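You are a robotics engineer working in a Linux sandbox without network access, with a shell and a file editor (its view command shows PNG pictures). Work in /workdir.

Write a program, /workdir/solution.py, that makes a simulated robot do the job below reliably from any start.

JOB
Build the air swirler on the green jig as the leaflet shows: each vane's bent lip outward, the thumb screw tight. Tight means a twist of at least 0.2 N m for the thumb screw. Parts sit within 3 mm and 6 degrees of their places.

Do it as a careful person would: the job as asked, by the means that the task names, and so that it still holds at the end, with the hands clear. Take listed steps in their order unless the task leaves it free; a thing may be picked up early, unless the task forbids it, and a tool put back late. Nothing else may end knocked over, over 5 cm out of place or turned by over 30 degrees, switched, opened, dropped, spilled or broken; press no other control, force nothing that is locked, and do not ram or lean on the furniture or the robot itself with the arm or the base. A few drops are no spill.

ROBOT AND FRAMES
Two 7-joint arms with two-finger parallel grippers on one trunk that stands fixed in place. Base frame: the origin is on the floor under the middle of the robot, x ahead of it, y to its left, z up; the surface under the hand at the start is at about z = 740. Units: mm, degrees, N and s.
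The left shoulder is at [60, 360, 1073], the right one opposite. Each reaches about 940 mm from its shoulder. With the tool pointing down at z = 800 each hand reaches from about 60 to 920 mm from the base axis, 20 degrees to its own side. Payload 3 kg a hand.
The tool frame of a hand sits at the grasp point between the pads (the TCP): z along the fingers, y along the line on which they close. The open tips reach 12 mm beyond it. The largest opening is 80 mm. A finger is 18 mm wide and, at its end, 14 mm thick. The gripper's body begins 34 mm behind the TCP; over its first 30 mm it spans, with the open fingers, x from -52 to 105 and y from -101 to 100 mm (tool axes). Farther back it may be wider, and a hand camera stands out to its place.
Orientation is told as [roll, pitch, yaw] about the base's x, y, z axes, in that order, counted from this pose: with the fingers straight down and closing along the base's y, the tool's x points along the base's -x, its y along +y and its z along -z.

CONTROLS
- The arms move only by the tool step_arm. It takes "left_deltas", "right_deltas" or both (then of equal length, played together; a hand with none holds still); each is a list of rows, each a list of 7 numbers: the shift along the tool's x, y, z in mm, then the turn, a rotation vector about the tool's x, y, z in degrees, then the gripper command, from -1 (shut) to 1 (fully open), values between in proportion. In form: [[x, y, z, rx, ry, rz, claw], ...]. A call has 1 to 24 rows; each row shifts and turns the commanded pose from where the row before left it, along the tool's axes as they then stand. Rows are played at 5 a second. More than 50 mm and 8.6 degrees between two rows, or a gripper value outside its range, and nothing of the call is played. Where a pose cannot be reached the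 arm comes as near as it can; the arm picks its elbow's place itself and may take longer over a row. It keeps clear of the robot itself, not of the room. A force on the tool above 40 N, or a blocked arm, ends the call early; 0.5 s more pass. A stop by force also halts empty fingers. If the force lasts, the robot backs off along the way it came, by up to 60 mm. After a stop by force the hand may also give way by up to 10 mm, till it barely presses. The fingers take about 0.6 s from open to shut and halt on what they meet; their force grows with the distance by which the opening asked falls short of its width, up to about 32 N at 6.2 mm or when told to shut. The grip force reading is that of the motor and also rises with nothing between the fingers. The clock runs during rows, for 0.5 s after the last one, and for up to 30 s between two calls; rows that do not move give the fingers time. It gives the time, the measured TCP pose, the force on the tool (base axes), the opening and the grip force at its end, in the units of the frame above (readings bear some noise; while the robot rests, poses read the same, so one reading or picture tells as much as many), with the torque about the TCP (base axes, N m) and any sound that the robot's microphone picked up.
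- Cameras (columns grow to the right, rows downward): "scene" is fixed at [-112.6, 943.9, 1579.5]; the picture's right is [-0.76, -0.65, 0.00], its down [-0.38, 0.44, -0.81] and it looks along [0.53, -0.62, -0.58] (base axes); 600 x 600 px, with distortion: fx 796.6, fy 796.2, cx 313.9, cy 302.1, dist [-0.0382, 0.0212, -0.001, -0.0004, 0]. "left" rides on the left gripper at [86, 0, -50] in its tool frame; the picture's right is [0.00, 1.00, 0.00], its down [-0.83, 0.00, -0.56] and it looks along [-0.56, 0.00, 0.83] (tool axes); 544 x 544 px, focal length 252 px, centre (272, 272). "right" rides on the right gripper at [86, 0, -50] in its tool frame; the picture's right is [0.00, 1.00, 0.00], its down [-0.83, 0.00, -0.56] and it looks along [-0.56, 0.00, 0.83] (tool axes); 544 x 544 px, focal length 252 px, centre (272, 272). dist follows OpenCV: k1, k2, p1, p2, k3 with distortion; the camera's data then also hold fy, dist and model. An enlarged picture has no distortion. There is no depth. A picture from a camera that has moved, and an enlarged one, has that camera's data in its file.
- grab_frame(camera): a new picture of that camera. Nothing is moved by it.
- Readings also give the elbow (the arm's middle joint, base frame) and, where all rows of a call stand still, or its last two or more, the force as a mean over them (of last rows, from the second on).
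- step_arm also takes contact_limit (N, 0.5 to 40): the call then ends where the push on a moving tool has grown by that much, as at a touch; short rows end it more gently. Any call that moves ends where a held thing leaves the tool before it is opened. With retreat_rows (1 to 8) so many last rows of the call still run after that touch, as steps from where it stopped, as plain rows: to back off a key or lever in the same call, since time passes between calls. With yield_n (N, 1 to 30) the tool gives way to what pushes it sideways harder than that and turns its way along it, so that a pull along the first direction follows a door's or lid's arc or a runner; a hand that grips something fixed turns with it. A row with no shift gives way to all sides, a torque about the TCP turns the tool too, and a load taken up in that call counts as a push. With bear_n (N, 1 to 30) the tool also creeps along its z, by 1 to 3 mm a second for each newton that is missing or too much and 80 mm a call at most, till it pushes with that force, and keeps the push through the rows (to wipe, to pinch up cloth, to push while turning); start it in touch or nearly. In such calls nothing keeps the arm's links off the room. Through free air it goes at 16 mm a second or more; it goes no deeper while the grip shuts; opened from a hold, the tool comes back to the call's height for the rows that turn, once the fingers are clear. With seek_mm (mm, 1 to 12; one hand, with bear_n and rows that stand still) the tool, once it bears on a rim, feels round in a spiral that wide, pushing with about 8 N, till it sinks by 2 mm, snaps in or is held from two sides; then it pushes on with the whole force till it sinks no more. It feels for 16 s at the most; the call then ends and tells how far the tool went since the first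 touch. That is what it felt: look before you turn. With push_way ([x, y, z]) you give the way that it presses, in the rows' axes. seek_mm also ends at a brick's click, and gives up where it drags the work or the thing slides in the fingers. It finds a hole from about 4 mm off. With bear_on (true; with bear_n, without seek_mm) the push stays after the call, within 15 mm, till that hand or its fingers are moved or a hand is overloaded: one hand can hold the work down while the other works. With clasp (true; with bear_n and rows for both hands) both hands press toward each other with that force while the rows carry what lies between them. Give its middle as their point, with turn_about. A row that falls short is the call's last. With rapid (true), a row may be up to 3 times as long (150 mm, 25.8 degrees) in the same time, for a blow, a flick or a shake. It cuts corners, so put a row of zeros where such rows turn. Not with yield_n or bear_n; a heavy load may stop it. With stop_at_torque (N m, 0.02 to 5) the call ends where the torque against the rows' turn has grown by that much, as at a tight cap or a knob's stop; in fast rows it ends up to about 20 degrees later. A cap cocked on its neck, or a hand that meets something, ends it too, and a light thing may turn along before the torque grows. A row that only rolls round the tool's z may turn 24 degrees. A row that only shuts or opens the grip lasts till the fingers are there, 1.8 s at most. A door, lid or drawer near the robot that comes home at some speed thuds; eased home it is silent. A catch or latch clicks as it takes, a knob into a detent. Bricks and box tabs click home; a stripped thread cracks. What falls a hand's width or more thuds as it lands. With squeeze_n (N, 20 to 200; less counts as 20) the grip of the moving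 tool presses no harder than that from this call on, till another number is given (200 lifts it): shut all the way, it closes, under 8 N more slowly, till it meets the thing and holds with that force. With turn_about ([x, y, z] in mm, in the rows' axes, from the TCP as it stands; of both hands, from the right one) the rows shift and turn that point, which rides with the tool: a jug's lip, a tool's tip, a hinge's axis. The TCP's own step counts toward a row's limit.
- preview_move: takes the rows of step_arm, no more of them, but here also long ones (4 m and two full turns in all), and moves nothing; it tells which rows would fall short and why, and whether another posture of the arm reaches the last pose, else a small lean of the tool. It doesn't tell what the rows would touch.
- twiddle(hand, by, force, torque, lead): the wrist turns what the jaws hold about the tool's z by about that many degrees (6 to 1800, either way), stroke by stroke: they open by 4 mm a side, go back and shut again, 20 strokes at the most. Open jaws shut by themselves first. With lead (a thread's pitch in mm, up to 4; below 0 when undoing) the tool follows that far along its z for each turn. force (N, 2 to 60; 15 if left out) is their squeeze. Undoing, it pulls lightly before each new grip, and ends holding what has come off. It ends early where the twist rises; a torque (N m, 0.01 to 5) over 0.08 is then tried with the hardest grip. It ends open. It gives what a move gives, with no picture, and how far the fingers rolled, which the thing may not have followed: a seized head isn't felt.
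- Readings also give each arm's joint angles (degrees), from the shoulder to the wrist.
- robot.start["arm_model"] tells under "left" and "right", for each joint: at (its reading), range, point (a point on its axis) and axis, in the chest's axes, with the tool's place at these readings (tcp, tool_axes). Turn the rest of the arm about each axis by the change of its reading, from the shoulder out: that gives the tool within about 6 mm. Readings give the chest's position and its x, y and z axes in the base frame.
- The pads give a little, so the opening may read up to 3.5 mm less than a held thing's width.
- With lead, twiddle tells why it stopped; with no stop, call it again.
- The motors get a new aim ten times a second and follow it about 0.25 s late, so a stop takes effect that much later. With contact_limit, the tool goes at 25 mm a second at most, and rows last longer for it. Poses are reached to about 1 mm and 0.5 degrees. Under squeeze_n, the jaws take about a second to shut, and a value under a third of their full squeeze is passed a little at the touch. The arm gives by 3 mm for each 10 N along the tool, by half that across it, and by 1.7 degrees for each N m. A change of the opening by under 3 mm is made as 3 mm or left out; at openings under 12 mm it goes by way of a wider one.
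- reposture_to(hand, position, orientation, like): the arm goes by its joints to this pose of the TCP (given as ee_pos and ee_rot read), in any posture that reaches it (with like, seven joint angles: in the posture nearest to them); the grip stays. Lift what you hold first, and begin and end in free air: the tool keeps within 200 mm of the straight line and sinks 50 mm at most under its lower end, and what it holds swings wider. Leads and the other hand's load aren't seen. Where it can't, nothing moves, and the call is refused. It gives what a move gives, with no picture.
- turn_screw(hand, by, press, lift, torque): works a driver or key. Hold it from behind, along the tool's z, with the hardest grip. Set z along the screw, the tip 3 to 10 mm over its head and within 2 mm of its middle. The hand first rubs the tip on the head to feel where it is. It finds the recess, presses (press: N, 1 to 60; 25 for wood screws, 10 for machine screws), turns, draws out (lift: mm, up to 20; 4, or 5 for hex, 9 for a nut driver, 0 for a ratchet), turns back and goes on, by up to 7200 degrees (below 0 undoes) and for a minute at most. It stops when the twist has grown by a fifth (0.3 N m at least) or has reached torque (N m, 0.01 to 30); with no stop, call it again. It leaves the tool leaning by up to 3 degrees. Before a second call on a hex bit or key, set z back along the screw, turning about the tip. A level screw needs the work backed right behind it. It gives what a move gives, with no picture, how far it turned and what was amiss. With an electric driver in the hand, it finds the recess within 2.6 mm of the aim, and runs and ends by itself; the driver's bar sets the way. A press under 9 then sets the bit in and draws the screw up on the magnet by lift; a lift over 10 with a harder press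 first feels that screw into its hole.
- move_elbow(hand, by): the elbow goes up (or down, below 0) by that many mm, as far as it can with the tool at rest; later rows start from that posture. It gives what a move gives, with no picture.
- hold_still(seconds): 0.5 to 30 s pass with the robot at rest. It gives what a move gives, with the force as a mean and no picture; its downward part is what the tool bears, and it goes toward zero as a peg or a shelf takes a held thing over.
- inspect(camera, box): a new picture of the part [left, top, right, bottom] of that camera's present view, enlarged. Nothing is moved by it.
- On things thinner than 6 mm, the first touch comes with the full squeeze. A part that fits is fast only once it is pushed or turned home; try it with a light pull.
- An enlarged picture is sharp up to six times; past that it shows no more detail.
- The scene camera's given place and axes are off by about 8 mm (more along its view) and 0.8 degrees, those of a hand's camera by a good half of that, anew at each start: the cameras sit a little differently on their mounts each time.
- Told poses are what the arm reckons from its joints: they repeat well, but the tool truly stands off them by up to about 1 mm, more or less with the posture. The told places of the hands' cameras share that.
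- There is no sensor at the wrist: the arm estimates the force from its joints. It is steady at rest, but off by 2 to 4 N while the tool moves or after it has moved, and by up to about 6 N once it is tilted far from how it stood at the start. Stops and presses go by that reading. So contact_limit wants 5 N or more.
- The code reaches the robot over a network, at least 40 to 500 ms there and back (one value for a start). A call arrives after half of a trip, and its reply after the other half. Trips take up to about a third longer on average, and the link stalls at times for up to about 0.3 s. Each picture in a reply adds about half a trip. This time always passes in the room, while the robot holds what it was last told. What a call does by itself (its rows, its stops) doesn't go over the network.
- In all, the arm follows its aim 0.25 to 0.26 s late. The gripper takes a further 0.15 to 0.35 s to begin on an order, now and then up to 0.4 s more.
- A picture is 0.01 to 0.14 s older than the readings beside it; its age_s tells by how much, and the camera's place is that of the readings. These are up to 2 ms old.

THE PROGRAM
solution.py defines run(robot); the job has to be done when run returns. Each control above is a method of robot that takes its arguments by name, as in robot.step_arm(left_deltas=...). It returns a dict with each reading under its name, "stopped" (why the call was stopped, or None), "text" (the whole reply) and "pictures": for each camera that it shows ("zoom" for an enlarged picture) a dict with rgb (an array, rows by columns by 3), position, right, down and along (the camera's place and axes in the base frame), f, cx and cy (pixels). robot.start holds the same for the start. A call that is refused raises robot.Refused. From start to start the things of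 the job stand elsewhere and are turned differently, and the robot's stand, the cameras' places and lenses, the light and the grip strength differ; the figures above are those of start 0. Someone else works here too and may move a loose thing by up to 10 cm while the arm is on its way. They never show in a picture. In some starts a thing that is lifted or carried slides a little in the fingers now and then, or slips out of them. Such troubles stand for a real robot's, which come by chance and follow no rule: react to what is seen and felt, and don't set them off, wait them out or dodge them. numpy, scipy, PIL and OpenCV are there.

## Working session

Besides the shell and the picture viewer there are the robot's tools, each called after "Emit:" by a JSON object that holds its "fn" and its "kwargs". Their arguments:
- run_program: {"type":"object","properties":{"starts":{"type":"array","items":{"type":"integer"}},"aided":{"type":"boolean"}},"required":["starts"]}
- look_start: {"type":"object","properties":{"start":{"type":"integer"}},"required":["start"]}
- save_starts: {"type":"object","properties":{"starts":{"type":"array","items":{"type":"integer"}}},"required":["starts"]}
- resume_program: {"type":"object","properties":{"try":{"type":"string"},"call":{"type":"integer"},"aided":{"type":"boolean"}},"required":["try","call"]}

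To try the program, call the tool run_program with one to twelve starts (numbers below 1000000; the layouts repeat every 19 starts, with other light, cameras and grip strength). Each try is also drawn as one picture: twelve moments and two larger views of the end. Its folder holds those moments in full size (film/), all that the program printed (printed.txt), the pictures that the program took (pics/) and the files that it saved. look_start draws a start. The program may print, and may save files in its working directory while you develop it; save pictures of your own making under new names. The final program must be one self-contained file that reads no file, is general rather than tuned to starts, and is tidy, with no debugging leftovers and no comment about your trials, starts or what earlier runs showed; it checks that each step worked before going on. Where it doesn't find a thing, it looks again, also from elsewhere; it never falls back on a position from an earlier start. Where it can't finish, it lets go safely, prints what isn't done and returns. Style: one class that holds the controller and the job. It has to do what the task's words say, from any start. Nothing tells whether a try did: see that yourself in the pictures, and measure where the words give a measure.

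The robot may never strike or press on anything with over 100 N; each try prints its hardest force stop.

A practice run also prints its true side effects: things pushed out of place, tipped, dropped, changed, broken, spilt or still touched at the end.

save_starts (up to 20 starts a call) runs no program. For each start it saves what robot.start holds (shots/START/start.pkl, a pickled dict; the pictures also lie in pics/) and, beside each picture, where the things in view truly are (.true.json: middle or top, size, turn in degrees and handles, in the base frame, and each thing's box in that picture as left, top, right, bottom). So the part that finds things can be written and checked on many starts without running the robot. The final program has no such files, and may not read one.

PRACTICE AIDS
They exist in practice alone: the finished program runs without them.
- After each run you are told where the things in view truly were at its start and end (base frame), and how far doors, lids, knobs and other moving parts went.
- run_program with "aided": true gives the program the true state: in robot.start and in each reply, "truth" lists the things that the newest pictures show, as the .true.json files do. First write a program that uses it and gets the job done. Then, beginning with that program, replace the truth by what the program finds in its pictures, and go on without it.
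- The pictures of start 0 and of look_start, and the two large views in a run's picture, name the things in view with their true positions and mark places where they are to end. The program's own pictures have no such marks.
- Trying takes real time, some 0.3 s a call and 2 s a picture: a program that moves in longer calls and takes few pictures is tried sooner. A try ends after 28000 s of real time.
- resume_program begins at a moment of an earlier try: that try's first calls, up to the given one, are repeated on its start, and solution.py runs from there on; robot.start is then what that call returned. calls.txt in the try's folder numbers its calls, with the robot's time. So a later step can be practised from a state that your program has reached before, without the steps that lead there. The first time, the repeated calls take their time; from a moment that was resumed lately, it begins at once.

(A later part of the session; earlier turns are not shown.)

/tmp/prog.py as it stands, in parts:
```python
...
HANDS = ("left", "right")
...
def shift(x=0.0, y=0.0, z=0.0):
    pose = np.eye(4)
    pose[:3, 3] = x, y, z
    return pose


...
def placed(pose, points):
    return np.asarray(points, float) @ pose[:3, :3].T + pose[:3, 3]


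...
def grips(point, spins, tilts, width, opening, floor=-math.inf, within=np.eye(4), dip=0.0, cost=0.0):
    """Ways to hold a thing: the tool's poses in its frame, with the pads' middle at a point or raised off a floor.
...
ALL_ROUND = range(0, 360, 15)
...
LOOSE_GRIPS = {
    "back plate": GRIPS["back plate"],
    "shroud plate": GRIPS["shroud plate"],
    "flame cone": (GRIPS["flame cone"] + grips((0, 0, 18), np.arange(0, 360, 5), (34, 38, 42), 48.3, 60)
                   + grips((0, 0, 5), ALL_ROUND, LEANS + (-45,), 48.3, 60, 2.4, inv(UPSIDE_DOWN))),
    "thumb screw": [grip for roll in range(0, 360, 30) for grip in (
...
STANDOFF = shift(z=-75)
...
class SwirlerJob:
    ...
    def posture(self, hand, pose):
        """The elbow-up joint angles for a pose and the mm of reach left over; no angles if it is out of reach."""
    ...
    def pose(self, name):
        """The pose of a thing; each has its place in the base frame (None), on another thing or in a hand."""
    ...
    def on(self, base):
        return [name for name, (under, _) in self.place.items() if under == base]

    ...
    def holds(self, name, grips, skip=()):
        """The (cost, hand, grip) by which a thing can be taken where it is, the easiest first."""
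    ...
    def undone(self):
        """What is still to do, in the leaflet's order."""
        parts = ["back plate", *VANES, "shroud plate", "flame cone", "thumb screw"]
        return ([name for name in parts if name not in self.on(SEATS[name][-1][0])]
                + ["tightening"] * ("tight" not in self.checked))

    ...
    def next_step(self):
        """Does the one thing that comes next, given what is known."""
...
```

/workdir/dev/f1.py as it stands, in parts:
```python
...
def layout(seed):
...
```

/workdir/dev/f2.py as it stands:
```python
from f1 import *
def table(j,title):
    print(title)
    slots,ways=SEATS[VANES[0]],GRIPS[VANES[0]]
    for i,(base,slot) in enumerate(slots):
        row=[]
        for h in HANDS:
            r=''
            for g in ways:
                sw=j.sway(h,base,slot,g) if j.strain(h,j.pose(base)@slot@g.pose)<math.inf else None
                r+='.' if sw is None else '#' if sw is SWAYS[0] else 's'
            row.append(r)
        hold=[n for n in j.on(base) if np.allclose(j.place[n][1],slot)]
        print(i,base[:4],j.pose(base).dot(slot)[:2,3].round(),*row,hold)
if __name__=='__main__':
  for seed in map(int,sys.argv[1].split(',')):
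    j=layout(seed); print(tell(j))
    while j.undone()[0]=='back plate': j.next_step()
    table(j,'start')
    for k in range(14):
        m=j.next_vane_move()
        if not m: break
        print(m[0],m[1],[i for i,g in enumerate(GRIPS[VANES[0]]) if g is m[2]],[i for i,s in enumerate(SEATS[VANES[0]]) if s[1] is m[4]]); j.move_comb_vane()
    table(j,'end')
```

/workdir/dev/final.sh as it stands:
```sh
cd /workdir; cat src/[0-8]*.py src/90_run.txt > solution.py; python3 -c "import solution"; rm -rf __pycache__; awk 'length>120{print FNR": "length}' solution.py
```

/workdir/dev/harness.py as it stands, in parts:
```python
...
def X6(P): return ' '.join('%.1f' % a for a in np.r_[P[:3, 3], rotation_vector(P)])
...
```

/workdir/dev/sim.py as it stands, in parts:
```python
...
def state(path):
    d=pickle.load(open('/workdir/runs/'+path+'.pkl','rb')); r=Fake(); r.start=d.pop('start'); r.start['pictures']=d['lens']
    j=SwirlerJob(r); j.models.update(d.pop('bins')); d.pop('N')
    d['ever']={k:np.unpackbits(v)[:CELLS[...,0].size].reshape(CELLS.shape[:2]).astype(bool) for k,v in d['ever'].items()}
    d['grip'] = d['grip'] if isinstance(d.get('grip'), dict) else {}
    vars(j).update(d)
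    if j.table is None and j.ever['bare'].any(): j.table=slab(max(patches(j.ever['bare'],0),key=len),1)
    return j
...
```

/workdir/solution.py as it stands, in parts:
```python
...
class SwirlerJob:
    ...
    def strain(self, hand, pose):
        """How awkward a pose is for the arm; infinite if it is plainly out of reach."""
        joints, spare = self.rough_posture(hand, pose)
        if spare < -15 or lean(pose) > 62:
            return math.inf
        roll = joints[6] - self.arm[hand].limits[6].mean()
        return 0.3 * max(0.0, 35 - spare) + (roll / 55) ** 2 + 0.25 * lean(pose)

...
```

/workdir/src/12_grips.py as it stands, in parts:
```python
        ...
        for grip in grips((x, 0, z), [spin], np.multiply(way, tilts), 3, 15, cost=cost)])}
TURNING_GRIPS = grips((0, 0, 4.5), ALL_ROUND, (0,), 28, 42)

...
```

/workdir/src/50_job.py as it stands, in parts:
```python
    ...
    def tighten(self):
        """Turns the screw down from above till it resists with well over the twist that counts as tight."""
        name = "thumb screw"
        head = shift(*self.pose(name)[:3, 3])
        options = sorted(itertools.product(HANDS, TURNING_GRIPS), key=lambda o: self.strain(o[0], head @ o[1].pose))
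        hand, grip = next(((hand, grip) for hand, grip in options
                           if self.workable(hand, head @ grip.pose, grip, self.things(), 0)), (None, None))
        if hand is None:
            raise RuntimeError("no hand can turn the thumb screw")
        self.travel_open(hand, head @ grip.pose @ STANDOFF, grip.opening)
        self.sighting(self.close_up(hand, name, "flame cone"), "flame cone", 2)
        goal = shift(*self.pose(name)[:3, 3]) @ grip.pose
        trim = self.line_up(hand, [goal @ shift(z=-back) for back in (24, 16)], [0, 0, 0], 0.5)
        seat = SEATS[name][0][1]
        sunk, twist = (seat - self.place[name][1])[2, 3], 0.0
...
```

```bash
cat /tmp/bash_jobs.1000/804128deb815/stdout
```

```text
     22 FAIL
    178 ok
1017 FAIL takes 11 short 0 cpu 13 | jig 802,18 h0 leaf 1009,29 h0 back 803,233 h-171 shro 769,399 h124 comb 602,-186 h-97 flam 511,-29 h99 thum 686,-314 h112 | [] ['Setback: no hand can turn the thumb screw', 'Not done: tightening (no hand can turn the thumb screw)']
1029 FAIL takes 6 short 0 cpu 6 | jig 800,-81 h0 leaf 976,-35 h-6 back 859,130 h-63 shro 809,348 h112 comb 795,-298 h-98 flam 578,-92 h165 thum 722,-356 h89 | [] ['Setback: no hand can bring a vane to its slot', 'Not done: vane 3, shroud plate, flame cone, thumb screw, tightening (no hand can bring a vane to its slot)']
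1032 ok takes 15 short 2 cpu 13 | jig 801,67 h0 leaf 1005,141 h5 back 553,165 h35 shro 819,529 h82 comb 749,-146 h-71 flam 884,194 h-147 thum 618,-24 h111 | ['move_away flame cone', 'lay left flame cone'] []
1039 FAIL takes 6 short 0 cpu 7 | jig 800,-80 h0 leaf 1012,4 h-1 back 833,115 h-17 shro 755,415 h-134 comb 703,-286 h-67 flam 828,-220 h158 thum 581,-324 h-83 | [] ['Setback: no hand can bring a vane to its slot', 'Not done: vane 2, shroud plate, flame cone, thumb screw, tightening (no hand can bring a vane to its slot)']
1041 FAIL takes 12 short 0 cpu 11 | jig 801,-30 h0 leaf 951,4 h11 back 656,155 h66 shro 755,352 h118 comb 631,-236 h-128 flam 828,-166 h121 thum 697,-407 h-35 | ['lay right thumb screw'] ['Setback: no hand can turn the thumb screw', 'Not done: tightening (no hand can turn the thumb screw)']
1045 FAIL takes 12 short 0 cpu 12 | jig 801,-31 h0 leaf 1017,-97 h-2 back 654,105 h118 shro 821,361 h-158 comb 803,-276 h-81 flam 649,-17 h-7 thum 645,-410 h5 | ['lay right thumb screw'] ['Setback: no hand can turn the thumb screw', 'Not done: tightening (no hand can turn the thumb screw)']
1056 FAIL takes 6 short 0 cpu 7 | jig 802,-81 h0 leaf 1017,-98 h-3 back 581,-89 h74 shro 801,211 h9 comb 772,-291 h-93 flam 561,94 h-148 thum 904,-220 h73 | [] ['Setback: no hand can bring a vane to its slot', 'Not done: vane 3, shroud plate, flame cone, thumb screw, tightening (no hand can bring a vane to its slot)']
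1058 ok takes 11 short 1 cpu 8 | jig 552,18 h0 leaf 759,29 h0 back 581,260 h-27 shro 523,426 h-121 comb 447,-185 h-85 flam 603,-111 h139 thum 701,-199 h48 | ['lay right thumb screw'] []
1063 FAIL takes 12 short 0 cpu 13 | jig 801,17 h0 leaf 1005,91 h5 back 801,221 h-32 shro 791,458 h152 comb 613,-296 h-103 flam 596,-83 h-4 thum 891,-151 h129 | ['lay right thumb screw'] ['Setback: no hand can turn the thumb screw', 'Not done: tightening (no hand can turn the thumb screw)']
1065 FAIL takes 12 short 0 cpu 12 | jig 800,17 h0 leaf 971,108 h2 back 839,222 h-26 shro 872,376 h-93 comb 613,-181 h-115 flam 633,109 h4 thum 791,-148 h-2 | ['lay right thumb screw'] ['Setback: no hand can turn the thumb screw', 'Not done: tightening (no hand can turn the thumb screw)']
1069 FAIL takes 12 short 0 cpu 12 | jig 800,18 h0 leaf 976,64 h-6 back 784,237 h75 shro 770,449 h-22 comb 768,-189 h-87 flam 656,-346 h-164 thum 568,-10 h60 | [] ['Setback: no hand can turn the thumb screw', 'Not done: tightening (no hand can turn the thumb screw)']
1074 FAIL takes 12 short 0 cpu 12 | jig 800,-30 h0 leaf 1012,54 h-1 back 825,222 h-1 shro 820,483 h71 comb 692,-264 h-84 flam 672,105 h-110 thum 883,-235 h124 | ['lay right thumb screw'] ['Setback: no hand can turn the thumb screw', 'Not done: tightening (no hand can turn the thumb screw)']
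1079 FAIL takes 14 short 0 cpu 15 | jig 799,18 h0 leaf 995,-97 h0 back 754,183 h1 shro 748,431 h162 comb 726,-250 h-87 flam 881,-111 h-56 thum 718,-410 h12 | ['move_away flame cone', 'lay right flame cone', 'lay right thumb screw'] ['Setback: no hand can turn the thumb screw', 'Not done: tightening (no hand can turn the thumb screw)']
1085 FAIL takes 12 short 0 cpu 12 | jig 800,18 h0 leaf 976,64 h-6 back 808,227 h22 shro 714,353 h2 comb 642,-162 h-121 flam 707,154 h-100 thum 881,-116 h-55 | ['move_away thumb screw', 'lay right thumb screw'] ['Setback: no hand can turn the thumb screw', 'Not done: tightening (no hand can turn the thumb screw)']
1086 FAIL takes 12 short 0 cpu 13 | jig 801,-31 h0 leaf 1017,-97 h-2 back 614,59 h20 shro 793,354 h-43 comb 668,-313 h-82 flam 747,158 h40 thum 875,-391 h-55 | [] ['Setback: no hand can turn the thumb screw', 'Not done: tightening (no hand can turn the thumb screw)']
1108 ok takes 11 short 1 cpu 9 | jig 651,-80 h0 leaf 801,-45 h11 back 601,151 h36 shro 580,339 h-172 comb 493,-253 h-56 flam 494,-105 h158 thum 833,-347 h5 | ['lay right thumb screw'] []
1122 FAIL takes 12 short 0 cpu 10 | jig 800,18 h0 leaf 995,80 h3 back 791,239 h-142 shro 663,425 h17 comb 680,-200 h-127 flam 868,-319 h171 thum 694,-342 h142 | ['lay right thumb screw'] ['Setback: no hand can turn the thumb screw', 'Not done: tightening (no hand can turn the thumb screw)']
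1128 FAIL takes 12 short 0 cpu 12 | jig 801,19 h0 leaf 938,0 h17 back 633,133 h5 shro 758,300 h126 comb 604,-257 h-116 flam 862,259 h-43 thum 832,-155 h59 | ['lay right thumb screw'] ['Setback: no hand can turn the thumb screw', 'Not done: tightening (no hand can turn the thumb screw)']
1142 ok takes 11 short 2 cpu 8 | jig 552,-81 h0 leaf 708,-49 h-7 back 516,168 h62 shro 520,411 h127 comb 523,-352 h-72 flam 698,-315 h152 thum 601,-272 h116 | ['lay right thumb screw'] []
1159 FAIL takes 12 short 0 cpu 13 | jig 799,19 h0 leaf 985,64 h0 back 814,197 h-12 shro 823,376 h136 comb 633,-281 h-119 flam 604,38 h-25 thum 805,-351 h50 | ['lay right thumb screw'] ['Setback: no hand can turn the thumb screw', 'Not done: tightening (no hand can turn the thumb screw)']
1166 FAIL takes 12 short 0 cpu 9 | jig 800,-31 h0 leaf 1026,-1 h-2 back 774,215 h32 shro 793,403 h175 comb 761,-269 h-66 flam 892,-370 h52 thum 882,-159 h21 | ['move_away thumb screw', 'lay right thumb screw'] ['Setback: no hand can turn the thumb screw', 'Not done: tightening (no hand can turn the thumb screw)']
1172 FAIL takes 12 short 0 cpu 13 | jig 802,-31 h0 leaf 1009,-20 h0 back 589,220 h-97 shro 750,419 h-11 comb 688,-311 h-95 flam 634,-130 h123 thum 780,-187 h22 | ['lay right thumb screw'] ['Setback: no hand can turn the thumb screw', 'Not done: tightening (no hand can turn the thumb screw)']
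1187 FAIL takes 10 short 0 cpu 11 | jig 801,18 h0 leaf 1013,127 h0 back 589,146 h63 shro 801,440 h-12 comb 712,-136 h-42 flam 896,-339 h-29 thum 772,-416 h-41 | [] ['Setback: no hand can turn the thumb screw', 'Not done: tightening (no hand can turn the thumb screw)']
1189 FAIL takes 6 short 0 cpu 7 | jig 800,-80 h0 leaf 1012,4 h-1 back 741,207 h-9 shro 770,371 h-110 comb 760,-350 h-112 flam 722,81 h-137 thum 673,-343 h97 | [] ['Setback: no hand can bring a vane to its slot', 'Not done: vane 3, shroud plate, flame cone, thumb screw, tightening (no hand can bring a vane to its slot)']
1195 FAIL takes 7 short 0 cpu 7 | jig 800,-81 h0 leaf 995,-19 h3 back 676,168 h-118 shro 856,288 h-9 comb 676,-340 h-84 flam 790,74 h-172 thum 658,-125 h160 | [] ['Setback: no hand can bring a vane to its slot', 'Not done: vane 4, shroud plate, flame cone, thumb screw, tightening (no hand can bring a vane to its slot)']
1199 FAIL takes 11 short 0 cpu 13 | jig 801,-30 h0 leaf 938,-49 h17 back 673,217 h-71 shro 835,306 h-146 comb 678,-192 h-57 flam 580,-238 h-168 thum 886,-167 h102 | ['move_away thumb screw', 'lay right thumb screw'] ['Setback: no hand can turn the thumb screw', 'Not done: tightening (no hand can turn the thumb screw)']
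```

```bash
cd /workdir/dev; cat > f7.py <<'E'
from f2 import *
j=state('031_start118/s93'); j.reading={}
for x,y in ((750,-30),(750,20),(800,-30),(800,20),(800,70),(800,120)):
    head=shift(x,y,838); row=[]
    for t in (0,3,5):
        best=-99
        for h in HANDS:
            for g in grips((0,0,4.5),ALL_ROUND,(t,-t),28,42):
                q=head@g.pose; R=[j.posture(h,e) for e in (q,q@STANDOFF,shift(z=-8)@q)]
                best=max(best,min(r[1] if r[0] is not None else min(r[1],-1) for r in R))
        row.append(round(best,1))
    print(x,y,row)
E
python3 f7.py; grep -E "^ +[0-9]+ c" ../runs/033_start137/log.txt | tail -22 | cut -c1-260
```

```text
750 -30 [40.3, 52.5, 59.3]
750 20 [36.0, 48.2, 55.1]
800 -30 [-4.9, 7.2, 14.2]
800 20 [-9.0, 3.3, 10.1]
800 70 [10.6, 22.7, 29.6]
800 120 [27.4, 39.5, 46.4]
  566 c284   offset [0.53 1.09 0.34]
  566 c284 < lower True cpu 0.0
  571 c288   fit v60 flame cone q0.91 d -0.1 0.2 0.1 -0.0 0.1 -0.0 <799 70 813 h-15 l0>
  571 c288   fit v60 thumb screw q0.96 d 0.1 0.1 1.8 0.0 0.8 -0.1 <799 68 849 h92 l89>
  571 c288 < bring True cpu 0.8
  571 c288 > tighten
  581 c292   fit v61 flame cone q0.99 d 0.5 0.9 -0.2 0.0 0.0 0.0 <800 71 813 h-15 l0>
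  585 c293   offset [-0.05  2.37  1.15]
  587 c294   offset [-0.05  0.87 -0.15]
  589 c295   offset [ 0.25  0.07 -0.05]
  657 c297   call twiddle None | fingers rolled: 1060.0 strokes: 7
  663 c299   eased [799.7  69.2 851.3] F [ 0.43 -0.32  0.88] open 41.6
  729 c300   call twiddle None | fingers rolled: 1060.0 strokes: 7
  735 c302   eased [800.   68.6 848.7] F [-0.39  0.42  0.05] open 41.6
  772 c303   call twiddle the twist at the wrist rose to the torque asked for | fingers rolled: 175.0 strokes: 5
  777 c307   fit v62 flame cone q1.00 d 0.1 0.1 -0.5 0.0 0.1 0.0 <800 71 812 h-15 l0>
  777 c307   fit v62 thumb screw q0.30 d -0.3 -0.1 0.4 0.0 0.0 -0.0 <800 71 849 h160 l90>
  777 c307   fit v62 thumb screw q0.40 d 0.8 0.1 0.1 0.0 -0.0 -0.2 <800 71 845 h-126 l90>
  777 c307   fit v62 thumb screw q0.69 d 2.2 0.2 0.1 -0.0 0.1 0.1 <800 71 841 h131 l90>
  777 c307   fit v62 thumb screw q0.82 d 0.5 -0.1 0.4 0.0 0.2 0.2 <800 71 840 h125 l90>
  777 c307 > clear_hands
  781 c308 END
```

```bash
cd /workdir/dev; python3 - <<'E'
p='/workdir/src/12_grips.py'; s=open(p).read()
old="TURNING_GRIPS = grips((0, 0, 4.5), ALL_ROUND, (0,), 28, 42)"
new="TURNING_GRIPS = grips((0, 0, 4.5), ALL_ROUND, (0,), 28, 42) + grips((0, 0, 4.5), ALL_ROUND, (4.5,), 28, 42, cost=100)"
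assert s.count(old)==1; open(p,'w').write(s.replace(old,new))
p='/workdir/src/50_job.py'; s=open(p).read()
old="""        options = sorted(itertools.product(HANDS, TURNING_GRIPS), key=lambda o: self.strain(o[0], head @ o[1].pose))
"""
new="""        options = sorted(itertools.product(HANDS, TURNING_GRIPS),
                         key=lambda option: option[1].cost + self.strain(option[0], head @ option[1].pose))
"""
assert s.count(old)==1; open(p,'w').write(s.replace(old,new))
E
export OMP_NUM_THREADS=1 OPENBLAS_NUM_THREADS=1; python3 f1.py 1017,1041,1063,1074 | cut -c1-100; cd ..; sh dev/build.sh 033_start137/s288; ls runs/033_start137/s28*; echo "
for _g in TURNING_GRIPS:
    if _g.cost: _g.cost = -100" >> solution.py
```

```text
1017 ok takes 11 short 0 cpu 10 | jig 802,18 h0 leaf 1009,29 h0 back 803,233 h-171 shro 769,399 h124
1041 ok takes 12 short 0 cpu 8 | jig 801,-30 h0 leaf 951,4 h11 back 656,155 h66 shro 755,352 h118 co
1063 ok takes 12 short 0 cpu 10 | jig 801,17 h0 leaf 1005,91 h5 back 801,221 h-32 shro 791,458 h152 
1074 ok takes 12 short 0 cpu 9 | jig 800,-30 h0 leaf 1012,54 h-1 back 825,222 h-1 shro 820,483 h71 c
runs/033_start137/s288.pkl
```

Emit:
{"fn": "resume_program", "kwargs": {"try": "033_start137", "call": 288}}

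```text
start 137: the program ran to its end; ended at 798 s after 24 calls; force stops 0; side effects: none; picture: runs/034_start137/film.png
truly, at the start (base frame, mm): back plate middle [594.0, 153.0, 773.0], turned 92.0 degrees; swirl vane middle [725.0, -65.0, 769.0], turned -8.0 degrees; swirl vane middle [720.0, -100.0, 769.0], turned -8.0 degrees; swirl vane middle [715.0, -136.0, 769.0], turned -8.0 degrees; swirl vane middle [710.0, -171.0, 769.0], turned -8.0 degrees; swirl vane middle [705.0, -207.0, 769.0], turned -8.0 degrees; swirl vane middle [699.0, -243.0, 769.0], turned -8.0 degrees; shroud plate middle [829.0, 415.0, 747.0], turned -124.0 degrees; flame cone middle [833.0, 243.0, 750.0], turned -128.0 degrees; thumb screw middle [910.0, -128.0, 754.0], turned -30.0 degrees; vane comb middle [708.0, -156.0, 745.0], turned -98.0 degrees; screw block middle [870.0, -200.0, 754.0], turned -90.0 degrees
truly, at the end (base frame, mm): back plate middle [800.0, 70.0, 785.0], turned 90.0 degrees; swirl vane middle [783.0, 108.0, 781.0], turned 160.0 degrees; swirl vane middle [758.0, 74.0, 781.0], turned -140.0 degrees; swirl vane middle [824.0, 104.0, 781.0], turned 100.0 degrees; swirl vane middle [817.0, 32.0, 781.0], turned -21.0 degrees; swirl vane middle [776.0, 36.0, 781.0], turned -80.0 degrees; shroud plate middle [800.0, 70.0, 806.0], turned -90.0 degrees; flame cone middle [800.0, 70.0, 824.0], turned -141.0 degrees; thumb screw middle [800.0, 70.0, 826.0], turned -120.0 degrees; vane comb middle [708.0, -156.0, 745.0], turned -98.0 degrees; screw block middle [870.0, -200.0, 754.0], turned -90.0 degrees
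END 797.7
```

```bash
cd /workdir; grep -E "^ +[0-9]+ c" runs/034_start137/log.txt | tail -22 | cut -c1-200; sh dev/final.sh; wc -l solution.py; cd dev; export OMP_NUM_THREADS=1 OPENBLAS_NUM_THREADS=1; (python3 f1.py 206 236 > /tmp/fa.txt 2>&1 &  python3 f1.py 236 266 > /tmp/fb.txt 2>&1; wait); cat /tmp/fa.txt /tmp/fb.txt | awk '{print $2}' | sort | uniq -c; cat /tmp/fa.txt /tmp/fb.txt | grep -v "short 0 .*\[\]$" | cut -c1-480
```

```text
  572 c288 > tighten
  585 c293   fit v61 flame cone q0.98 d 0.2 0.9 -0.3 -0.0 0.0 -0.0 <800 71 813 h-15 l0>
  589 c294   offset [0.17 2.3  2.13]
  590 c295   offset [0.36 0.63 0.71]
  592 c296   offset [-0.44 -0.67  0.81]
  594 c297   offset [-0.14  0.73  0.61]
  595 c298   offset [ 0.36 -0.57  0.61]
  664 c300   call twiddle None | fingers rolled: 960.0 strokes: 6
  668 c302   eased [799.3  68.7 853.3] F [0.84 1.29 0.44] open 41.6
  734 c303   call twiddle None | fingers rolled: 960.0 strokes: 6
  738 c305   eased [799.7  68.8 849.1] F [0.05 0.52 0.55] open 41.6
  784 c306   call twiddle the twist at the wrist rose to the torque asked for | fingers rolled: 270.0 strokes: 5
  790 c310   fit v62 flame cone q0.97 d -0.3 0.5 -0.5 -0.0 0.1 0.0 <799 72 813 h-15 l0>
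  790 c310   fit v62 thumb screw q0.32 d -0.7 -0.3 -0.5 -0.0 0.1 -0.1 <799 71 849 h-166 l90>
  790 c310   fit v62 thumb screw q0.44 d 0.8 0.2 0.1 -0.0 -0.1 0.1 <800 72 845 h48 l90>
  790 c310   fit v62 thumb screw q0.54 d 0.2 0.2 0.1 -0.0 0.2 -0.1 <800 72 843 h-175 l90>
  790 c310   fit v62 thumb screw q0.90 d 0.8 -0.1 -0.2 -0.0 -0.1 0.2 <799 71 840 h66 l90>
  790 c310 > clear_hands
  798 c312 END
1971 solution.py
      1 FAIL
     59 ok
229 FAIL takes 9 short 0 cpu 16 | jig 600,118 h0 leaf 776,164 h-6 back 611,373 h-53 shro 470,459 h-173 comb 506,-112 h-80 flam 690,-286 h4 thum 857,-196 h24 | ['move_away thumb screw', 'move_away thumb screw', 'drag thumb screw', 'move_away thumb screw', 'drag thumb screw', 'move_away thumb screw', 'drag thumb screw', 'move_away thumb screw'] ['Setback: no hand can bring the thumb screw to its seat', 'Not done: thumb screw, tightening (no hand can bring the thumb screw to its
```

```bash
cd /workdir/dev; cat > f8.py <<'E'
from f1 import *
j=layout(int(sys.argv[1])); name='thumb screw'
for n in j.on(None):
    p=placed(j.pose(n),j.models[n].points); print(n,p.min(0).round(),p.max(0).round())
for k in range(40):
    u=j.undone()[0]; n0=len(j.notes)
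    try: j.next_step()
    except Exception as e: print('!',e); break
    if u==name or j.notes[n0:]: print(u,j.notes[n0:],X6(j.pose(name) if name in j.place else j.lost[name]))
print(len(list(j.holds(name,LOOSE_GRIPS[name]))))
E
python3 f8.py 229
```

```text
comb [ 462. -224.  740.] [551.  -1. 751.]
leaflet [753. -65. 740.] [ 991.  373. 1008.]
jig [530.  43. 740.] [671. 194. 761.]
back plate [546. 308. 740.] [677. 439. 806.]
shroud plate [405. 394. 740.] [536. 525. 754.]
thumb screw [ 846. -211.  740.] [ 892. -178.  768.]
flame cone [ 667. -311.  740.] [ 715. -262.  761.]
block [ 648. -173.  740.] [ 692. -129.  769.]
bin 14 [ 526. -712.  740.] [ 749. -442.  865.]
bin 15 [ 761. -588.  740.] [1058. -252.  865.]
bin 16 [769. 504. 740.] [1048.  799.  865.]
back plate ['move_away thumb screw'] [ 857.1 -196.   753.7    0.     0.    24.5]
! no hand can bring the thumb screw to its seat
0
```

```bash
cd /workdir; sh dev/final.sh; grep -n "print(" solution.py; md5sum solution.py
```

```text
1519:            print(f"Setback: the {name} does not show in its seat")
1961:                print(f"Setback: {trouble}")
1965:                print("While clearing the hands:", hindrance)
1967:            print(f"Not done: {', '.join(self.undone())} ({trouble or 'no progress'})")
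dd84ff53969413fae23dd958012ff5ce  solution.py
```

Emit:
{"fn": "run_program", "kwargs": {"starts": [152,153,154,155,156,157,158,159,160,161,162,163]}}

```text
start 152: the program ran to its end; ended at 681 s after 289 calls; force stops 0; side effects: none; picture: runs/035_start152/film.png
truly, at the start (base frame, mm): back plate middle [502.0, 135.0, 773.0], turned 143.0 degrees; swirl vane middle [482.0, -109.0, 769.0], turned 25.0 degrees; swirl vane middle [497.0, -141.0, 769.0], turned 25.0 degrees; swirl vane middle [513.0, -174.0, 769.0], turned 25.0 degrees; swirl vane middle [528.0, -206.0, 769.0], turned 25.0 degrees; swirl vane middle [543.0, -239.0, 769.0], turned 25.0 degrees; swirl vane middle [559.0, -271.0, 769.0], turned 25.0 degrees; shroud plate middle [577.0, 441.0, 747.0], turned 116.0 degrees; flame cone middle [773.0, -108.0, 750.0], turned -2.0 degrees; thumb screw middle [793.0, 106.0, 754.0], turned -111.0 degrees; vane comb middle [518.0, -194.0, 745.0], turned -65.0 degrees; screw block middle [720.0, -250.0, 754.0], turned -90.0 degrees; swirler leaflet middle [941.0, 87.0, 873.0], turned -86.0 degrees
truly, at the end (base frame, mm): back plate middle [650.0, 20.0, 785.0], turned 150.0 degrees; swirl vane middle [626.0, -13.0, 781.0], turned -80.0 degrees; swirl vane middle [674.0, 54.0, 781.0], turned 100.0 degrees; swirl vane middle [633.0, 57.0, 781.0], turned 161.0 degrees; swirl vane middle [609.0, 24.0, 781.0], turned -140.0 degrees; swirl vane middle [691.0, 16.0, 781.0], turned 40.0 degrees; swirl vane middle [667.0, -18.0, 781.0], turned -20.0 degrees; shroud plate middle [650.0, 20.0, 806.0], turned 89.0 degrees; flame cone middle [650.0, 20.0, 824.0], turned 12.0 degrees; thumb screw middle [650.0, 20.0, 826.0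], turned 114.0 degrees; screw block middle [720.0, -250.0, 754.0], turned -90.0 degrees; parts bin middle [940.0, -450.0, 800.0], turned -94.0 degrees; parts bin middle [940.0, 490.0, 800.0], turned -87.0 degrees; vane comb middle [518.0, -194.0, 745.0], turned -65.0 degrees; swirler leaflet middle [941.0, 87.0, 873.0], turned -86.0 degrees

start 153: the program ran to its end; ended at 727 s after 294 calls; force stops 0; side effects: none; picture: runs/035_start153/film.png
truly, at the start (base frame, mm): back plate middle [687.0, 299.0, 773.0], turned -76.0 degrees; swirl vane middle [548.0, -4.0, 769.0], turned -36.0 degrees; swirl vane middle [527.0, -33.0, 769.0], turned -36.0 degrees; swirl vane middle [506.0, -62.0, 769.0], turned -36.0 degrees; swirl vane middle [485.0, -91.0, 769.0], turned -36.0 degrees; swirl vane middle [464.0, -121.0, 769.0], turned -36.0 degrees; swirl vane middle [443.0, -150.0, 769.0], turned -36.0 degrees; shroud plate middle [702.0, 492.0, 747.0], turned -121.0 degrees; flame cone middle [761.0, -222.0, 750.0], turned 28.0 degrees; thumb screw middle [676.0, -84.0, 754.0], turned -96.0 degrees; screw block middle [720.0, -150.0, 754.0], turned -90.0 degrees; vane comb middle [491.0, -77.0, 745.0], turned -126.0 degrees
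truly, at the end (base frame, mm): back plate middle [650.0, 120.0, 785.0], turned -90.0 degrees; swirl vane middle [691.0, 116.0, 781.0], turned 41.0 degrees; swirl vane middle [609.0, 123.0, 781.0], turned -139.0 degrees; swirl vane middle [668.0, 82.0, 781.0], turned -20.0 degrees; swirl vane middle [626.0, 86.0, 781.0], turned -79.0 degrees; swirl vane middle [674.0, 153.0, 781.0], turned 101.0 degrees; swirl vane middle [632.0, 157.0, 781.0], turned 161.0 degrees; shroud plate middle [650.0, 119.0, 806.0], turned -150.0 degrees; flame cone middle [650.0, 119.0, 824.0], turned -72.0 degrees; thumb screw middle [650.0, 120.0, 826.0], turned 107.0 degrees; parts bin middle [940.0, -350.0, 800.0], turned -94.0 degrees; screw block middle [720.0, -150.0, 754.0], turned -90.0 degrees; parts bin middle [940.0, 590.0, 800.0], turned -87.0 degrees

start 154: the program ran to its end; ended at 730 s after 337 calls; force stops 0; side effects: none; picture: runs/035_start154/film.png
truly, at the start (base frame, mm): back plate middle [477.0, 223.0, 773.0], turned -94.0 degrees; swirl vane middle [622.0, -71.0, 769.0], turned 0.0 degrees; swirl vane middle [622.0, -107.0, 769.0], turned 0.0 degrees; swirl vane middle [622.0, -143.0, 769.0], turned 0.0 degrees; swirl vane middle [622.0, -179.0, 769.0], turned 0.0 degrees; swirl vane middle [622.0, -215.0, 769.0], turned 0.0 degrees; swirl vane middle [622.0, -251.0, 769.0], turned 0.0 degrees; shroud plate middle [671.0, 460.0, 747.0], turned 146.0 degrees; flame cone middle [537.0, 25.0, 750.0], turned 60.0 degrees; thumb screw middle [785.0, -270.0, 754.0], turned -139.0 degrees; vane comb middle [618.0, -163.0, 745.0], turned -90.0 degrees; screw block middle [770.0, -200.0, 754.0], turned -90.0 degrees
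truly, at the end (base frame, mm): back plate middle [700.0, 70.0, 785.0], turned -91.0 degrees; swirl vane middle [659.0, 74.0, 781.0], turned -140.0 degrees; swirl vane middle [683.0, 108.0, 781.0], turned 160.0 degrees; swirl vane middle [741.0, 66.0, 781.0], turned 41.0 degrees; swirl vane middle [724.0, 103.0, 781.0], turned 99.0 degrees; swirl vane middle [676.0, 36.0, 781.0], turned -80.0 degrees; swirl vane middle [717.0, 32.0, 781.0], turned -20.0 degrees; shroud plate middle [700.0, 70.0, 806.0], turned 89.0 degrees; flame cone middle [700.0, 70.0, 824.0], turned 59.0 degrees; thumb screw middle [700.0, 70.0, 826.0], turned -23.0 degrees; screw block middle [770.0, -200.0, 754.0], turned -90.0 degrees; vane comb middle [618.0, -163.0, 745.0], turned -90.0 degrees; parts bin middle [990.0, -400.0, 800.0], turned -94.0 degrees; swirler leaflet middle [945.0, 125.0, 873.0], turned -79.0 degrees; parts bin middle [990.0, 540.0, 800.0], turned -87.0 degrees
Setback: the fingers did not get hold of the thumb screw

start 155: the program ran to its end; ended at 688 s after 303 calls; force stops 0; side effects: none; picture: runs/035_start155/film.png
truly, at the start (base frame, mm): back plate middle [744.0, 212.0, 773.0], turned -78.0 degrees; swirl vane middle [653.0, -132.0, 769.0], turned 16.0 degrees; swirl vane middle [663.0, -167.0, 769.0], turned 16.0 degrees; swirl vane middle [673.0, -202.0, 769.0], turned 16.0 degrees; swirl vane middle [683.0, -236.0, 769.0], turned 16.0 degrees; swirl vane middle [693.0, -271.0, 769.0], turned 16.0 degrees; swirl vane middle [703.0, -305.0, 769.0], turned 16.0 degrees; shroud plate middle [781.0, 438.0, 747.0], turned 48.0 degrees; flame cone middle [610.0, 64.0, 750.0], turned 116.0 degrees; thumb screw middle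 [676.0, -56.0, 754.0], turned 92.0 degrees; vane comb middle [675.0, -223.0, 745.0], turned -74.0 degrees; screw block middle [820.0, -250.0, 754.0], turned -90.0 degrees
truly, at the end (base frame, mm): back plate middle [750.0, 20.0, 785.0], turned -90.0 degrees; swirl vane middle [774.0, 54.0, 781.0], turned 101.0 degrees; swirl vane middle [709.0, 24.0, 781.0], turned -139.0 degrees; swirl vane middle [726.0, -13.0, 781.0], turned -80.0 degrees; swirl vane middle [767.0, -18.0, 781.0], turned -20.0 degrees; swirl vane middle [732.0, 58.0, 781.0], turned 160.0 degrees; swirl vane middle [791.0, 16.0, 781.0], turned 41.0 degrees; shroud plate middle [750.0, 20.0, 806.0], turned 30.0 degrees; flame cone middle [750.0, 20.0, 824.0], turned 99.0 degrees; thumb screw middle [750.0, 20.0, 826.0], turned 113.0 degrees; vane comb middle [675.0, -223.0, 745.0], turned -74.0 degrees; screw block middle [820.0, -250.0, 754.0], turned -90.0 degrees

start 156: the program ran to its end; ended at 809 s after 325 calls; force stops 0; side effects: none; picture: runs/035_start156/film.png
truly, at the start (base frame, mm): back plate middle [594.0, 153.0, 773.0], turned 92.0 degrees; swirl vane middle [725.0, -65.0, 769.0], turned -8.0 degrees; swirl vane middle [720.0, -100.0, 769.0], turned -8.0 degrees; swirl vane middle [715.0, -136.0, 769.0], turned -8.0 degrees; swirl vane middle [710.0, -171.0, 769.0], turned -8.0 degrees; swirl vane middle [705.0, -207.0, 769.0], turned -8.0 degrees; swirl vane middle [699.0, -243.0, 769.0], turned -8.0 degrees; shroud plate middle [829.0, 415.0, 747.0], turned -124.0 degrees; flame cone middle [833.0, 243.0, 750.0], turned -128.0 degrees; thumb screw middle [910.0, -128.0, 754.0], turned -30.0 degrees; vane comb middle [708.0, -156.0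, 745.0], turned -98.0 degrees; screw block middle [870.0, -200.0, 754.0], turned -90.0 degrees
truly, at the end (base frame, mm): back plate middle [800.0, 70.0, 785.0], turned 90.0 degrees; swirl vane middle [824.0, 103.0, 781.0], turned 100.0 degrees; swirl vane middle [841.0, 66.0, 781.0], turned 40.0 degrees; swirl vane middle [759.0, 74.0, 781.0], turned -140.0 degrees; swirl vane middle [818.0, 32.0, 781.0], turned -21.0 degrees; swirl vane middle [776.0, 37.0, 781.0], turned -80.0 degrees; swirl vane middle [783.0, 107.0, 781.0], turned 160.0 degrees; shroud plate middle [800.0, 70.0, 806.0], turned -91.0 degrees; flame cone middle [800.0, 70.0, 824.0], turned -144.0 degrees; thumb screw middle [800.0, 70.0, 826.0], turned -145.0 degrees; vane comb middle [708.0, -156.0, 745.0], turned -98.0 degrees; screw block middle [870.0, -200.0, 754.0], turned -90.0 degrees

start 157: the program ran to its end; ended at 695 s after 307 calls; force stops 0; side effects: none; picture: runs/035_start157/film.png
truly, at the start (base frame, mm): back plate middle [651.0, 219.0, 773.0], turned 165.0 degrees; swirl vane middle [592.0, -103.0, 769.0], turned 0.0 degrees; swirl vane middle [592.0, -139.0, 769.0], turned 0.0 degrees; swirl vane middle [592.0, -175.0, 769.0], turned 0.0 degrees; swirl vane middle [592.0, -211.0, 769.0], turned 0.0 degrees; swirl vane middle [592.0, -247.0, 769.0], turned 0.0 degrees; swirl vane middle [592.0, -283.0, 769.0], turned 0.0 degrees; shroud plate middle [592.0, 454.0, 747.0], turned 116.0 degrees; flame cone middle [430.0, 19.0, 750.0], turned -26.0 degrees; thumb screw middle [768.0, -294.0, 754.0], turned 139.0 degrees; vane comb middle [588.0, -196.0, 745.0], turned -90.0 degrees; screw block middle [670.0, -250.0, 754.0], turned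 -90.0 degrees; swirler leaflet middle [922.0, 48.0, 873.0], turned -92.0 degrees
truly, at the end (base frame, mm): back plate middle [600.0, 20.0, 785.0], turned 149.0 degrees; swirl vane middle [559.0, 24.0, 781.0], turned -140.0 degrees; swirl vane middle [617.0, -18.0, 781.0], turned -20.0 degrees; swirl vane middle [576.0, -14.0, 781.0], turned -80.0 degrees; swirl vane middle [624.0, 54.0, 781.0], turned 100.0 degrees; swirl vane middle [641.0, 16.0, 781.0], turned 40.0 degrees; swirl vane middle [583.0, 58.0, 781.0], turned 160.0 degrees; shroud plate middle [600.0, 20.0, 806.0], turned 90.0 degrees; flame cone middle [600.0, 20.0, 824.0], turned -13.0 degrees; thumb screw middle [600.0, 20.0, 826.0], turned 91.0 degrees; screw block middle [670.0, -250.0, 754.0], turned -90.0 degrees; parts bin middle [890.0, -450.0, 800.0], turned -94.0 degrees; parts bin middle [890.0, 490.0, 800.0], turned -87.0 degrees; vane comb middle [588.0, -196.0, 745.0], turned -90.0 degrees
Setback: the back plate is not where it was

start 158: the program ran to its end; ended at 740 s after 317 calls; force stops 0; side effects: none; picture: runs/035_start158/film.png
truly, at the start (base frame, mm): back plate middle [534.0, 48.0, 773.0], turned -143.0 degrees; swirl vane middle [685.0, -115.0, 769.0], turned -27.0 degrees; swirl vane middle [669.0, -147.0, 769.0], turned -27.0 degrees; swirl vane middle [653.0, -179.0, 769.0], turned -27.0 degrees; swirl vane middle [637.0, -211.0, 769.0], turned -27.0 degrees; swirl vane middle [621.0, -243.0, 769.0], turned -27.0 degrees; swirl vane middle [604.0, -275.0, 769.0], turned -27.0 degrees; shroud plate middle [671.0, 411.0, 747.0], turned -9.0 degrees; flame cone middle [872.0, -24.0, 750.0], turned -9.0 degrees; thumb screw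 middle [860.0, -127.0, 754.0], turned -177.0 degrees; vane comb middle [640.0, -196.0, 745.0], turned -117.0 degrees; screw block middle [820.0, -200.0, 754.0], turned -90.0 degrees
truly, at the end (base frame, mm): back plate middle [750.0, 70.0, 785.0], turned -151.0 degrees; swirl vane middle [791.0, 66.0, 781.0], turned 40.0 degrees; swirl vane middle [774.0, 104.0, 781.0], turned 101.0 degrees; swirl vane middle [733.0, 108.0, 781.0], turned 160.0 degrees; swirl vane middle [767.0, 32.0, 781.0], turned -21.0 degrees; swirl vane middle [709.0, 74.0, 781.0], turned -140.0 degrees; swirl vane middle [726.0, 36.0, 781.0], turned -80.0 degrees; shroud plate middle [750.0, 70.0, 806.0], turned -31.0 degrees; flame cone middle [750.0, 69.0, 824.0], turned -84.0 degrees; thumb screw middle [750.0, 70.0, 826.0], turned 88.0 degrees; vane comb middle [640.0, -196.0, 745.0], turned -117.0 degrees; screw block middle [820.0, -200.0, 754.0], turned -90.0 degrees; parts bin middle [1040.0, -400.0, 800.0], turned -94.0 degrees

start 159: the program ran to its end; ended at 737 s after 316 calls; force stops 0; side effects: none; picture: runs/035_start159/film.png
truly, at the start (base frame, mm): back plate middle [536.0, 78.0, 773.0], turned 106.0 degrees; swirl vane middle [636.0, -176.0, 769.0], turned 19.0 degrees; swirl vane middle [648.0, -210.0, 769.0], turned 19.0 degrees; swirl vane middle [660.0, -244.0, 769.0], turned 19.0 degrees; swirl vane middle [672.0, -278.0, 769.0], turned 19.0 degrees; swirl vane middle [684.0, -312.0, 769.0], turned 19.0 degrees; swirl vane middle [696.0, -346.0, 769.0], turned 19.0 degrees; shroud plate middle [734.0, 400.0, 747.0], turned -131.0 degrees; flame cone middle [836.0, 64.0, 750.0], turned 25.0 degrees; thumb screw middle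 [538.0, -268.0, 754.0], turned 106.0 degrees; vane comb middle [663.0, -265.0, 745.0], turned -71.0 degrees; screw block middle [770.0, -250.0, 754.0], turned -90.0 degrees; swirler leaflet middle [1009.0, 126.0, 873.0], turned -91.0 degrees
truly, at the end (base frame, mm): back plate middle [700.0, 20.0, 785.0], turned 89.0 degrees; swirl vane middle [659.0, 24.0, 781.0], turned -140.0 degrees; swirl vane middle [676.0, -14.0, 781.0], turned -80.0 degrees; swirl vane middle [741.0, 16.0, 781.0], turned 40.0 degrees; swirl vane middle [683.0, 58.0, 781.0], turned 159.0 degrees; swirl vane middle [717.0, -18.0, 781.0], turned -20.0 degrees; swirl vane middle [724.0, 54.0, 781.0], turned 99.0 degrees; shroud plate middle [700.0, 20.0, 806.0], turned -149.0 degrees; flame cone middle [700.0, 20.0, 824.0], turned 120.0 degrees; thumb screw middle [700.0, 20.0, 826.0], turned -148.0 degrees; vane comb middle [663.0, -265.0, 745.0], turned -71.0 degrees; screw block middle [770.0, -250.0, 754.0], turned -90.0 degrees; parts bin middle [990.0, -450.0, 800.0], turned -94.0 degrees; parts bin middle [990.0, 490.0, 800.0], turned -87.0 degrees
Setback: the flame cone slipped out of the fingers

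start 160: the program ran to its end; ended at 1214 s after 520 calls; force stops 0; side effects: none; picture: runs/035_start160/film.png
truly, at the start (base frame, mm): back plate middle [625.0, 297.0, 773.0], turned -23.0 degrees; swirl vane middle [547.0, -88.0, 769.0], turned -35.0 degrees; swirl vane middle [526.0, -117.0, 769.0], turned -35.0 degrees; swirl vane middle [505.0, -147.0, 769.0], turned -35.0 degrees; swirl vane middle [484.0, -176.0, 769.0], turned -35.0 degrees; swirl vane middle [463.0, -206.0, 769.0], turned -35.0 degrees; swirl vane middle [443.0, -235.0, 769.0], turned -35.0 degrees; shroud plate middle [630.0, 548.0, 747.0], turned -51.0 degrees; flame cone middle [539.0, 57.0, 750.0], turned 8.0 degrees; thumb screw middle [675.0, -51.0, 754.0], turned -50.0 degrees; swirler leaflet middle [908.0, 58.0, 873.0], turned -93.0 degrees; vane comb middle [490.0, -162.0, 745.0], turned -125.0 degrees; screw block middle [720.0, -200.0, 754.0], turned -90.0 degrees
truly, at the end (base frame, mm): back plate middle [650.0, 70.0, 785.0], turned -30.0 degrees; swirl vane middle [608.0, 74.0, 781.0], turned -140.0 degrees; swirl vane middle [666.0, 31.0, 781.0], turned -20.0 degrees; swirl vane middle [626.0, 37.0, 781.0], turned -80.0 degrees; swirl vane middle [691.0, 66.0, 781.0], turned 40.0 degrees; swirl vane middle [674.0, 103.0, 781.0], turned 99.0 degrees; swirl vane middle [633.0, 108.0, 781.0], turned 160.0 degrees; shroud plate middle [650.0, 69.0, 806.0], turned -92.0 degrees; flame cone middle [665.0, 41.0, 818.0], turned 63.0 degrees; thumb screw middle [650.0, 70.0, 826.0], turned 176.0 degrees; screw block middle [720.0, -200.0, 754.0], turned -90.0 degrees; parts bin middle [940.0, -400.0, 800.0], turned -94.0 degrees; parts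 bin middle [940.0, 540.0, 800.0], turned -87.0 degrees; vane comb middle [490.0, -161.0, 745.0], turned -125.0 degrees; swirler leaflet middle [908.0, 58.0, 873.0], turned -93.0 degrees
Setback: the thumb screw does not show in its seat
Setback: the thumb screw is not where it was

start 161: the program ran to its end; ended at 738 s after 304 calls; force stops 0; side effects: none; picture: runs/035_start161/film.png
truly, at the start (base frame, mm): back plate middle [565.0, 100.0, 773.0], turned -61.0 degrees; swirl vane middle [737.0, -101.0, 769.0], turned 3.0 degrees; swirl vane middle [738.0, -137.0, 769.0], turned 3.0 degrees; swirl vane middle [740.0, -173.0, 769.0], turned 3.0 degrees; swirl vane middle [742.0, -209.0, 769.0], turned 3.0 degrees; swirl vane middle [743.0, -245.0, 769.0], turned 3.0 degrees; swirl vane middle [745.0, -281.0, 769.0], turned 3.0 degrees; shroud plate middle [738.0, 308.0, 747.0], turned 99.0 degrees; flame cone middle [586.0, -310.0, 750.0], turned 74.0 degrees; thumb screw middle [660.0, -370.0, 754.0], turned -25.0 degrees; vane comb middle [737.0, -194.0, 745.0], turned -87.0 degrees; screw block middle [820.0, -250.0, 754.0], turned -90.0 degrees; swirler leaflet middle [1001.0, 34.0, 873.0], turned -98.0 degrees
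truly, at the end (base frame, mm): back plate middle [750.0, 20.0, 785.0], turned -90.0 degrees; swirl vane middle [774.0, 53.0, 781.0], turned 100.0 degrees; swirl vane middle [709.0, 24.0, 781.0], turned -140.0 degrees; swirl vane middle [727.0, -14.0, 781.0], turned -79.0 degrees; swirl vane middle [768.0, -17.0, 781.0], turned -20.0 degrees; swirl vane middle [792.0, 16.0, 781.0], turned 40.0 degrees; swirl vane middle [733.0, 57.0, 781.0], turned 160.0 degrees; shroud plate middle [751.0, 20.0, 806.0], turned 90.0 degrees; flame cone middle [750.0, 20.0, 824.0], turned 108.0 degrees; thumb screw middle [750.0, 20.0, 826.0], turned 105.0 degrees; screw block middle [820.0, -250.0, 754.0], turned -90.0 degrees; vane comb middle [737.0, -194.0, 745.0], turned -87.0 degrees; parts bin middle [1040.0, -450.0, 800.0], turned -94.0 degrees

start 162: the program ran to its end; ended at 621 s after 280 calls; force stops 0; side effects: none; picture: runs/035_start162/film.png
truly, at the start (base frame, mm): back plate middle [538.0, 142.0, 773.0], turned 86.0 degrees; swirl vane middle [626.0, -111.0, 769.0], turned 7.0 degrees; swirl vane middle [630.0, -147.0, 769.0], turned 7.0 degrees; swirl vane middle [634.0, -182.0, 769.0], turned 7.0 degrees; swirl vane middle [638.0, -218.0, 769.0], turned 7.0 degrees; swirl vane middle [643.0, -254.0, 769.0], turned 7.0 degrees; swirl vane middle [647.0, -290.0, 769.0], turned 7.0 degrees; shroud plate middle [633.0, 385.0, 747.0], turned 23.0 degrees; flame cone middle [571.0, -6.0, 750.0], turned -75.0 degrees; thumb screw middle [696.0, -403.0, 754.0], turned 147.0 degrees; vane comb middle [633.0, -203.0, 745.0], turned -83.0 degrees; screw block middle [770.0, -250.0, 754.0], turned -90.0 degrees
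truly, at the end (base frame, mm): back plate middle [700.0, 20.0, 785.0], turned 89.0 degrees; swirl vane middle [659.0, 24.0, 781.0], turned -140.0 degrees; swirl vane middle [676.0, -13.0, 781.0], turned -81.0 degrees; swirl vane middle [724.0, 54.0, 781.0], turned 100.0 degrees; swirl vane middle [683.0, 57.0, 781.0], turned 160.0 degrees; swirl vane middle [741.0, 16.0, 781.0], turned 40.0 degrees; swirl vane middle [716.0, -18.0, 781.0], turned -21.0 degrees; shroud plate middle [700.0, 20.0, 806.0], turned -31.0 degrees; flame cone middle [700.0, 19.0, 824.0], turned -46.0 degrees; thumb screw middle [700.0, 20.0, 826.0], turned 82.0 degrees; screw block middle [770.0, -250.0, 754.0], turned -90.0 degrees; vane comb middle [633.0, -203.0, 745.0], turned -83.0 degrees; parts bin middle [990.0, -450.0, 800.0], turned -94.0 degrees; parts bin middle [990.0, 490.0, 800.0], turned -87.0 degrees

start 163: the program ran to its end; ended at 663 s after 297 calls; force stops 0; side effects: none; picture: runs/035_start163/film.png
truly, at the start (base frame, mm): back plate middle [531.0, 173.0, 773.0], turned -122.0 degrees; swirl vane middle [638.0, -142.0, 769.0], turned -7.0 degrees; swirl vane middle [634.0, -177.0, 769.0], turned -7.0 degrees; swirl vane middle [629.0, -213.0, 769.0], turned -7.0 degrees; swirl vane middle [625.0, -249.0, 769.0], turned -7.0 degrees; swirl vane middle [621.0, -285.0, 769.0], turned -7.0 degrees; swirl vane middle [617.0, -320.0, 769.0], turned -7.0 degrees; shroud plate middle [503.0, 416.0, 747.0], turned -177.0 degrees; flame cone middle [886.0, -250.0, 750.0], turned 16.0 degrees; thumb screw middle [548.0, -89.0, 754.0], turned -172.0 degrees; vane comb middle [623.0, -233.0, 745.0], turned -97.0 degrees; swirler leaflet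 middle [924.0, 82.0, 873.0], turned -81.0 degrees; screw block middle [720.0, -250.0, 754.0], turned -90.0 degrees
truly, at the end (base frame, mm): back plate middle [650.0, 20.0, 785.0], turned -151.0 degrees; swirl vane middle [609.0, 24.0, 781.0], turned -140.0 degrees; swirl vane middle [626.0, -13.0, 781.0], turned -80.0 degrees; swirl vane middle [674.0, 54.0, 781.0], turned 100.0 degrees; swirl vane middle [691.0, 16.0, 781.0], turned 40.0 degrees; swirl vane middle [633.0, 58.0, 781.0], turned 160.0 degrees; shroud plate middle [650.0, 20.0, 806.0], turned 150.0 degrees; flame cone middle [650.0, 20.0, 824.0], turned 89.0 degrees; thumb screw middle [650.0, 20.0, 826.0], turned 93.0 degrees; screw block middle [720.0, -250.0, 754.0], turned -90.0 degrees; vane comb middle [623.0, -233.0, 745.0], turned -97.0 degrees; parts bin middle [940.0, -450.0, 800.0], turned -94.0 degrees; parts bin middle [940.0, 490.0, 800.0], turned -87.0 degrees; swirler leaflet middle [924.0, 82.0, 873.0], turned -81.0 degrees
```

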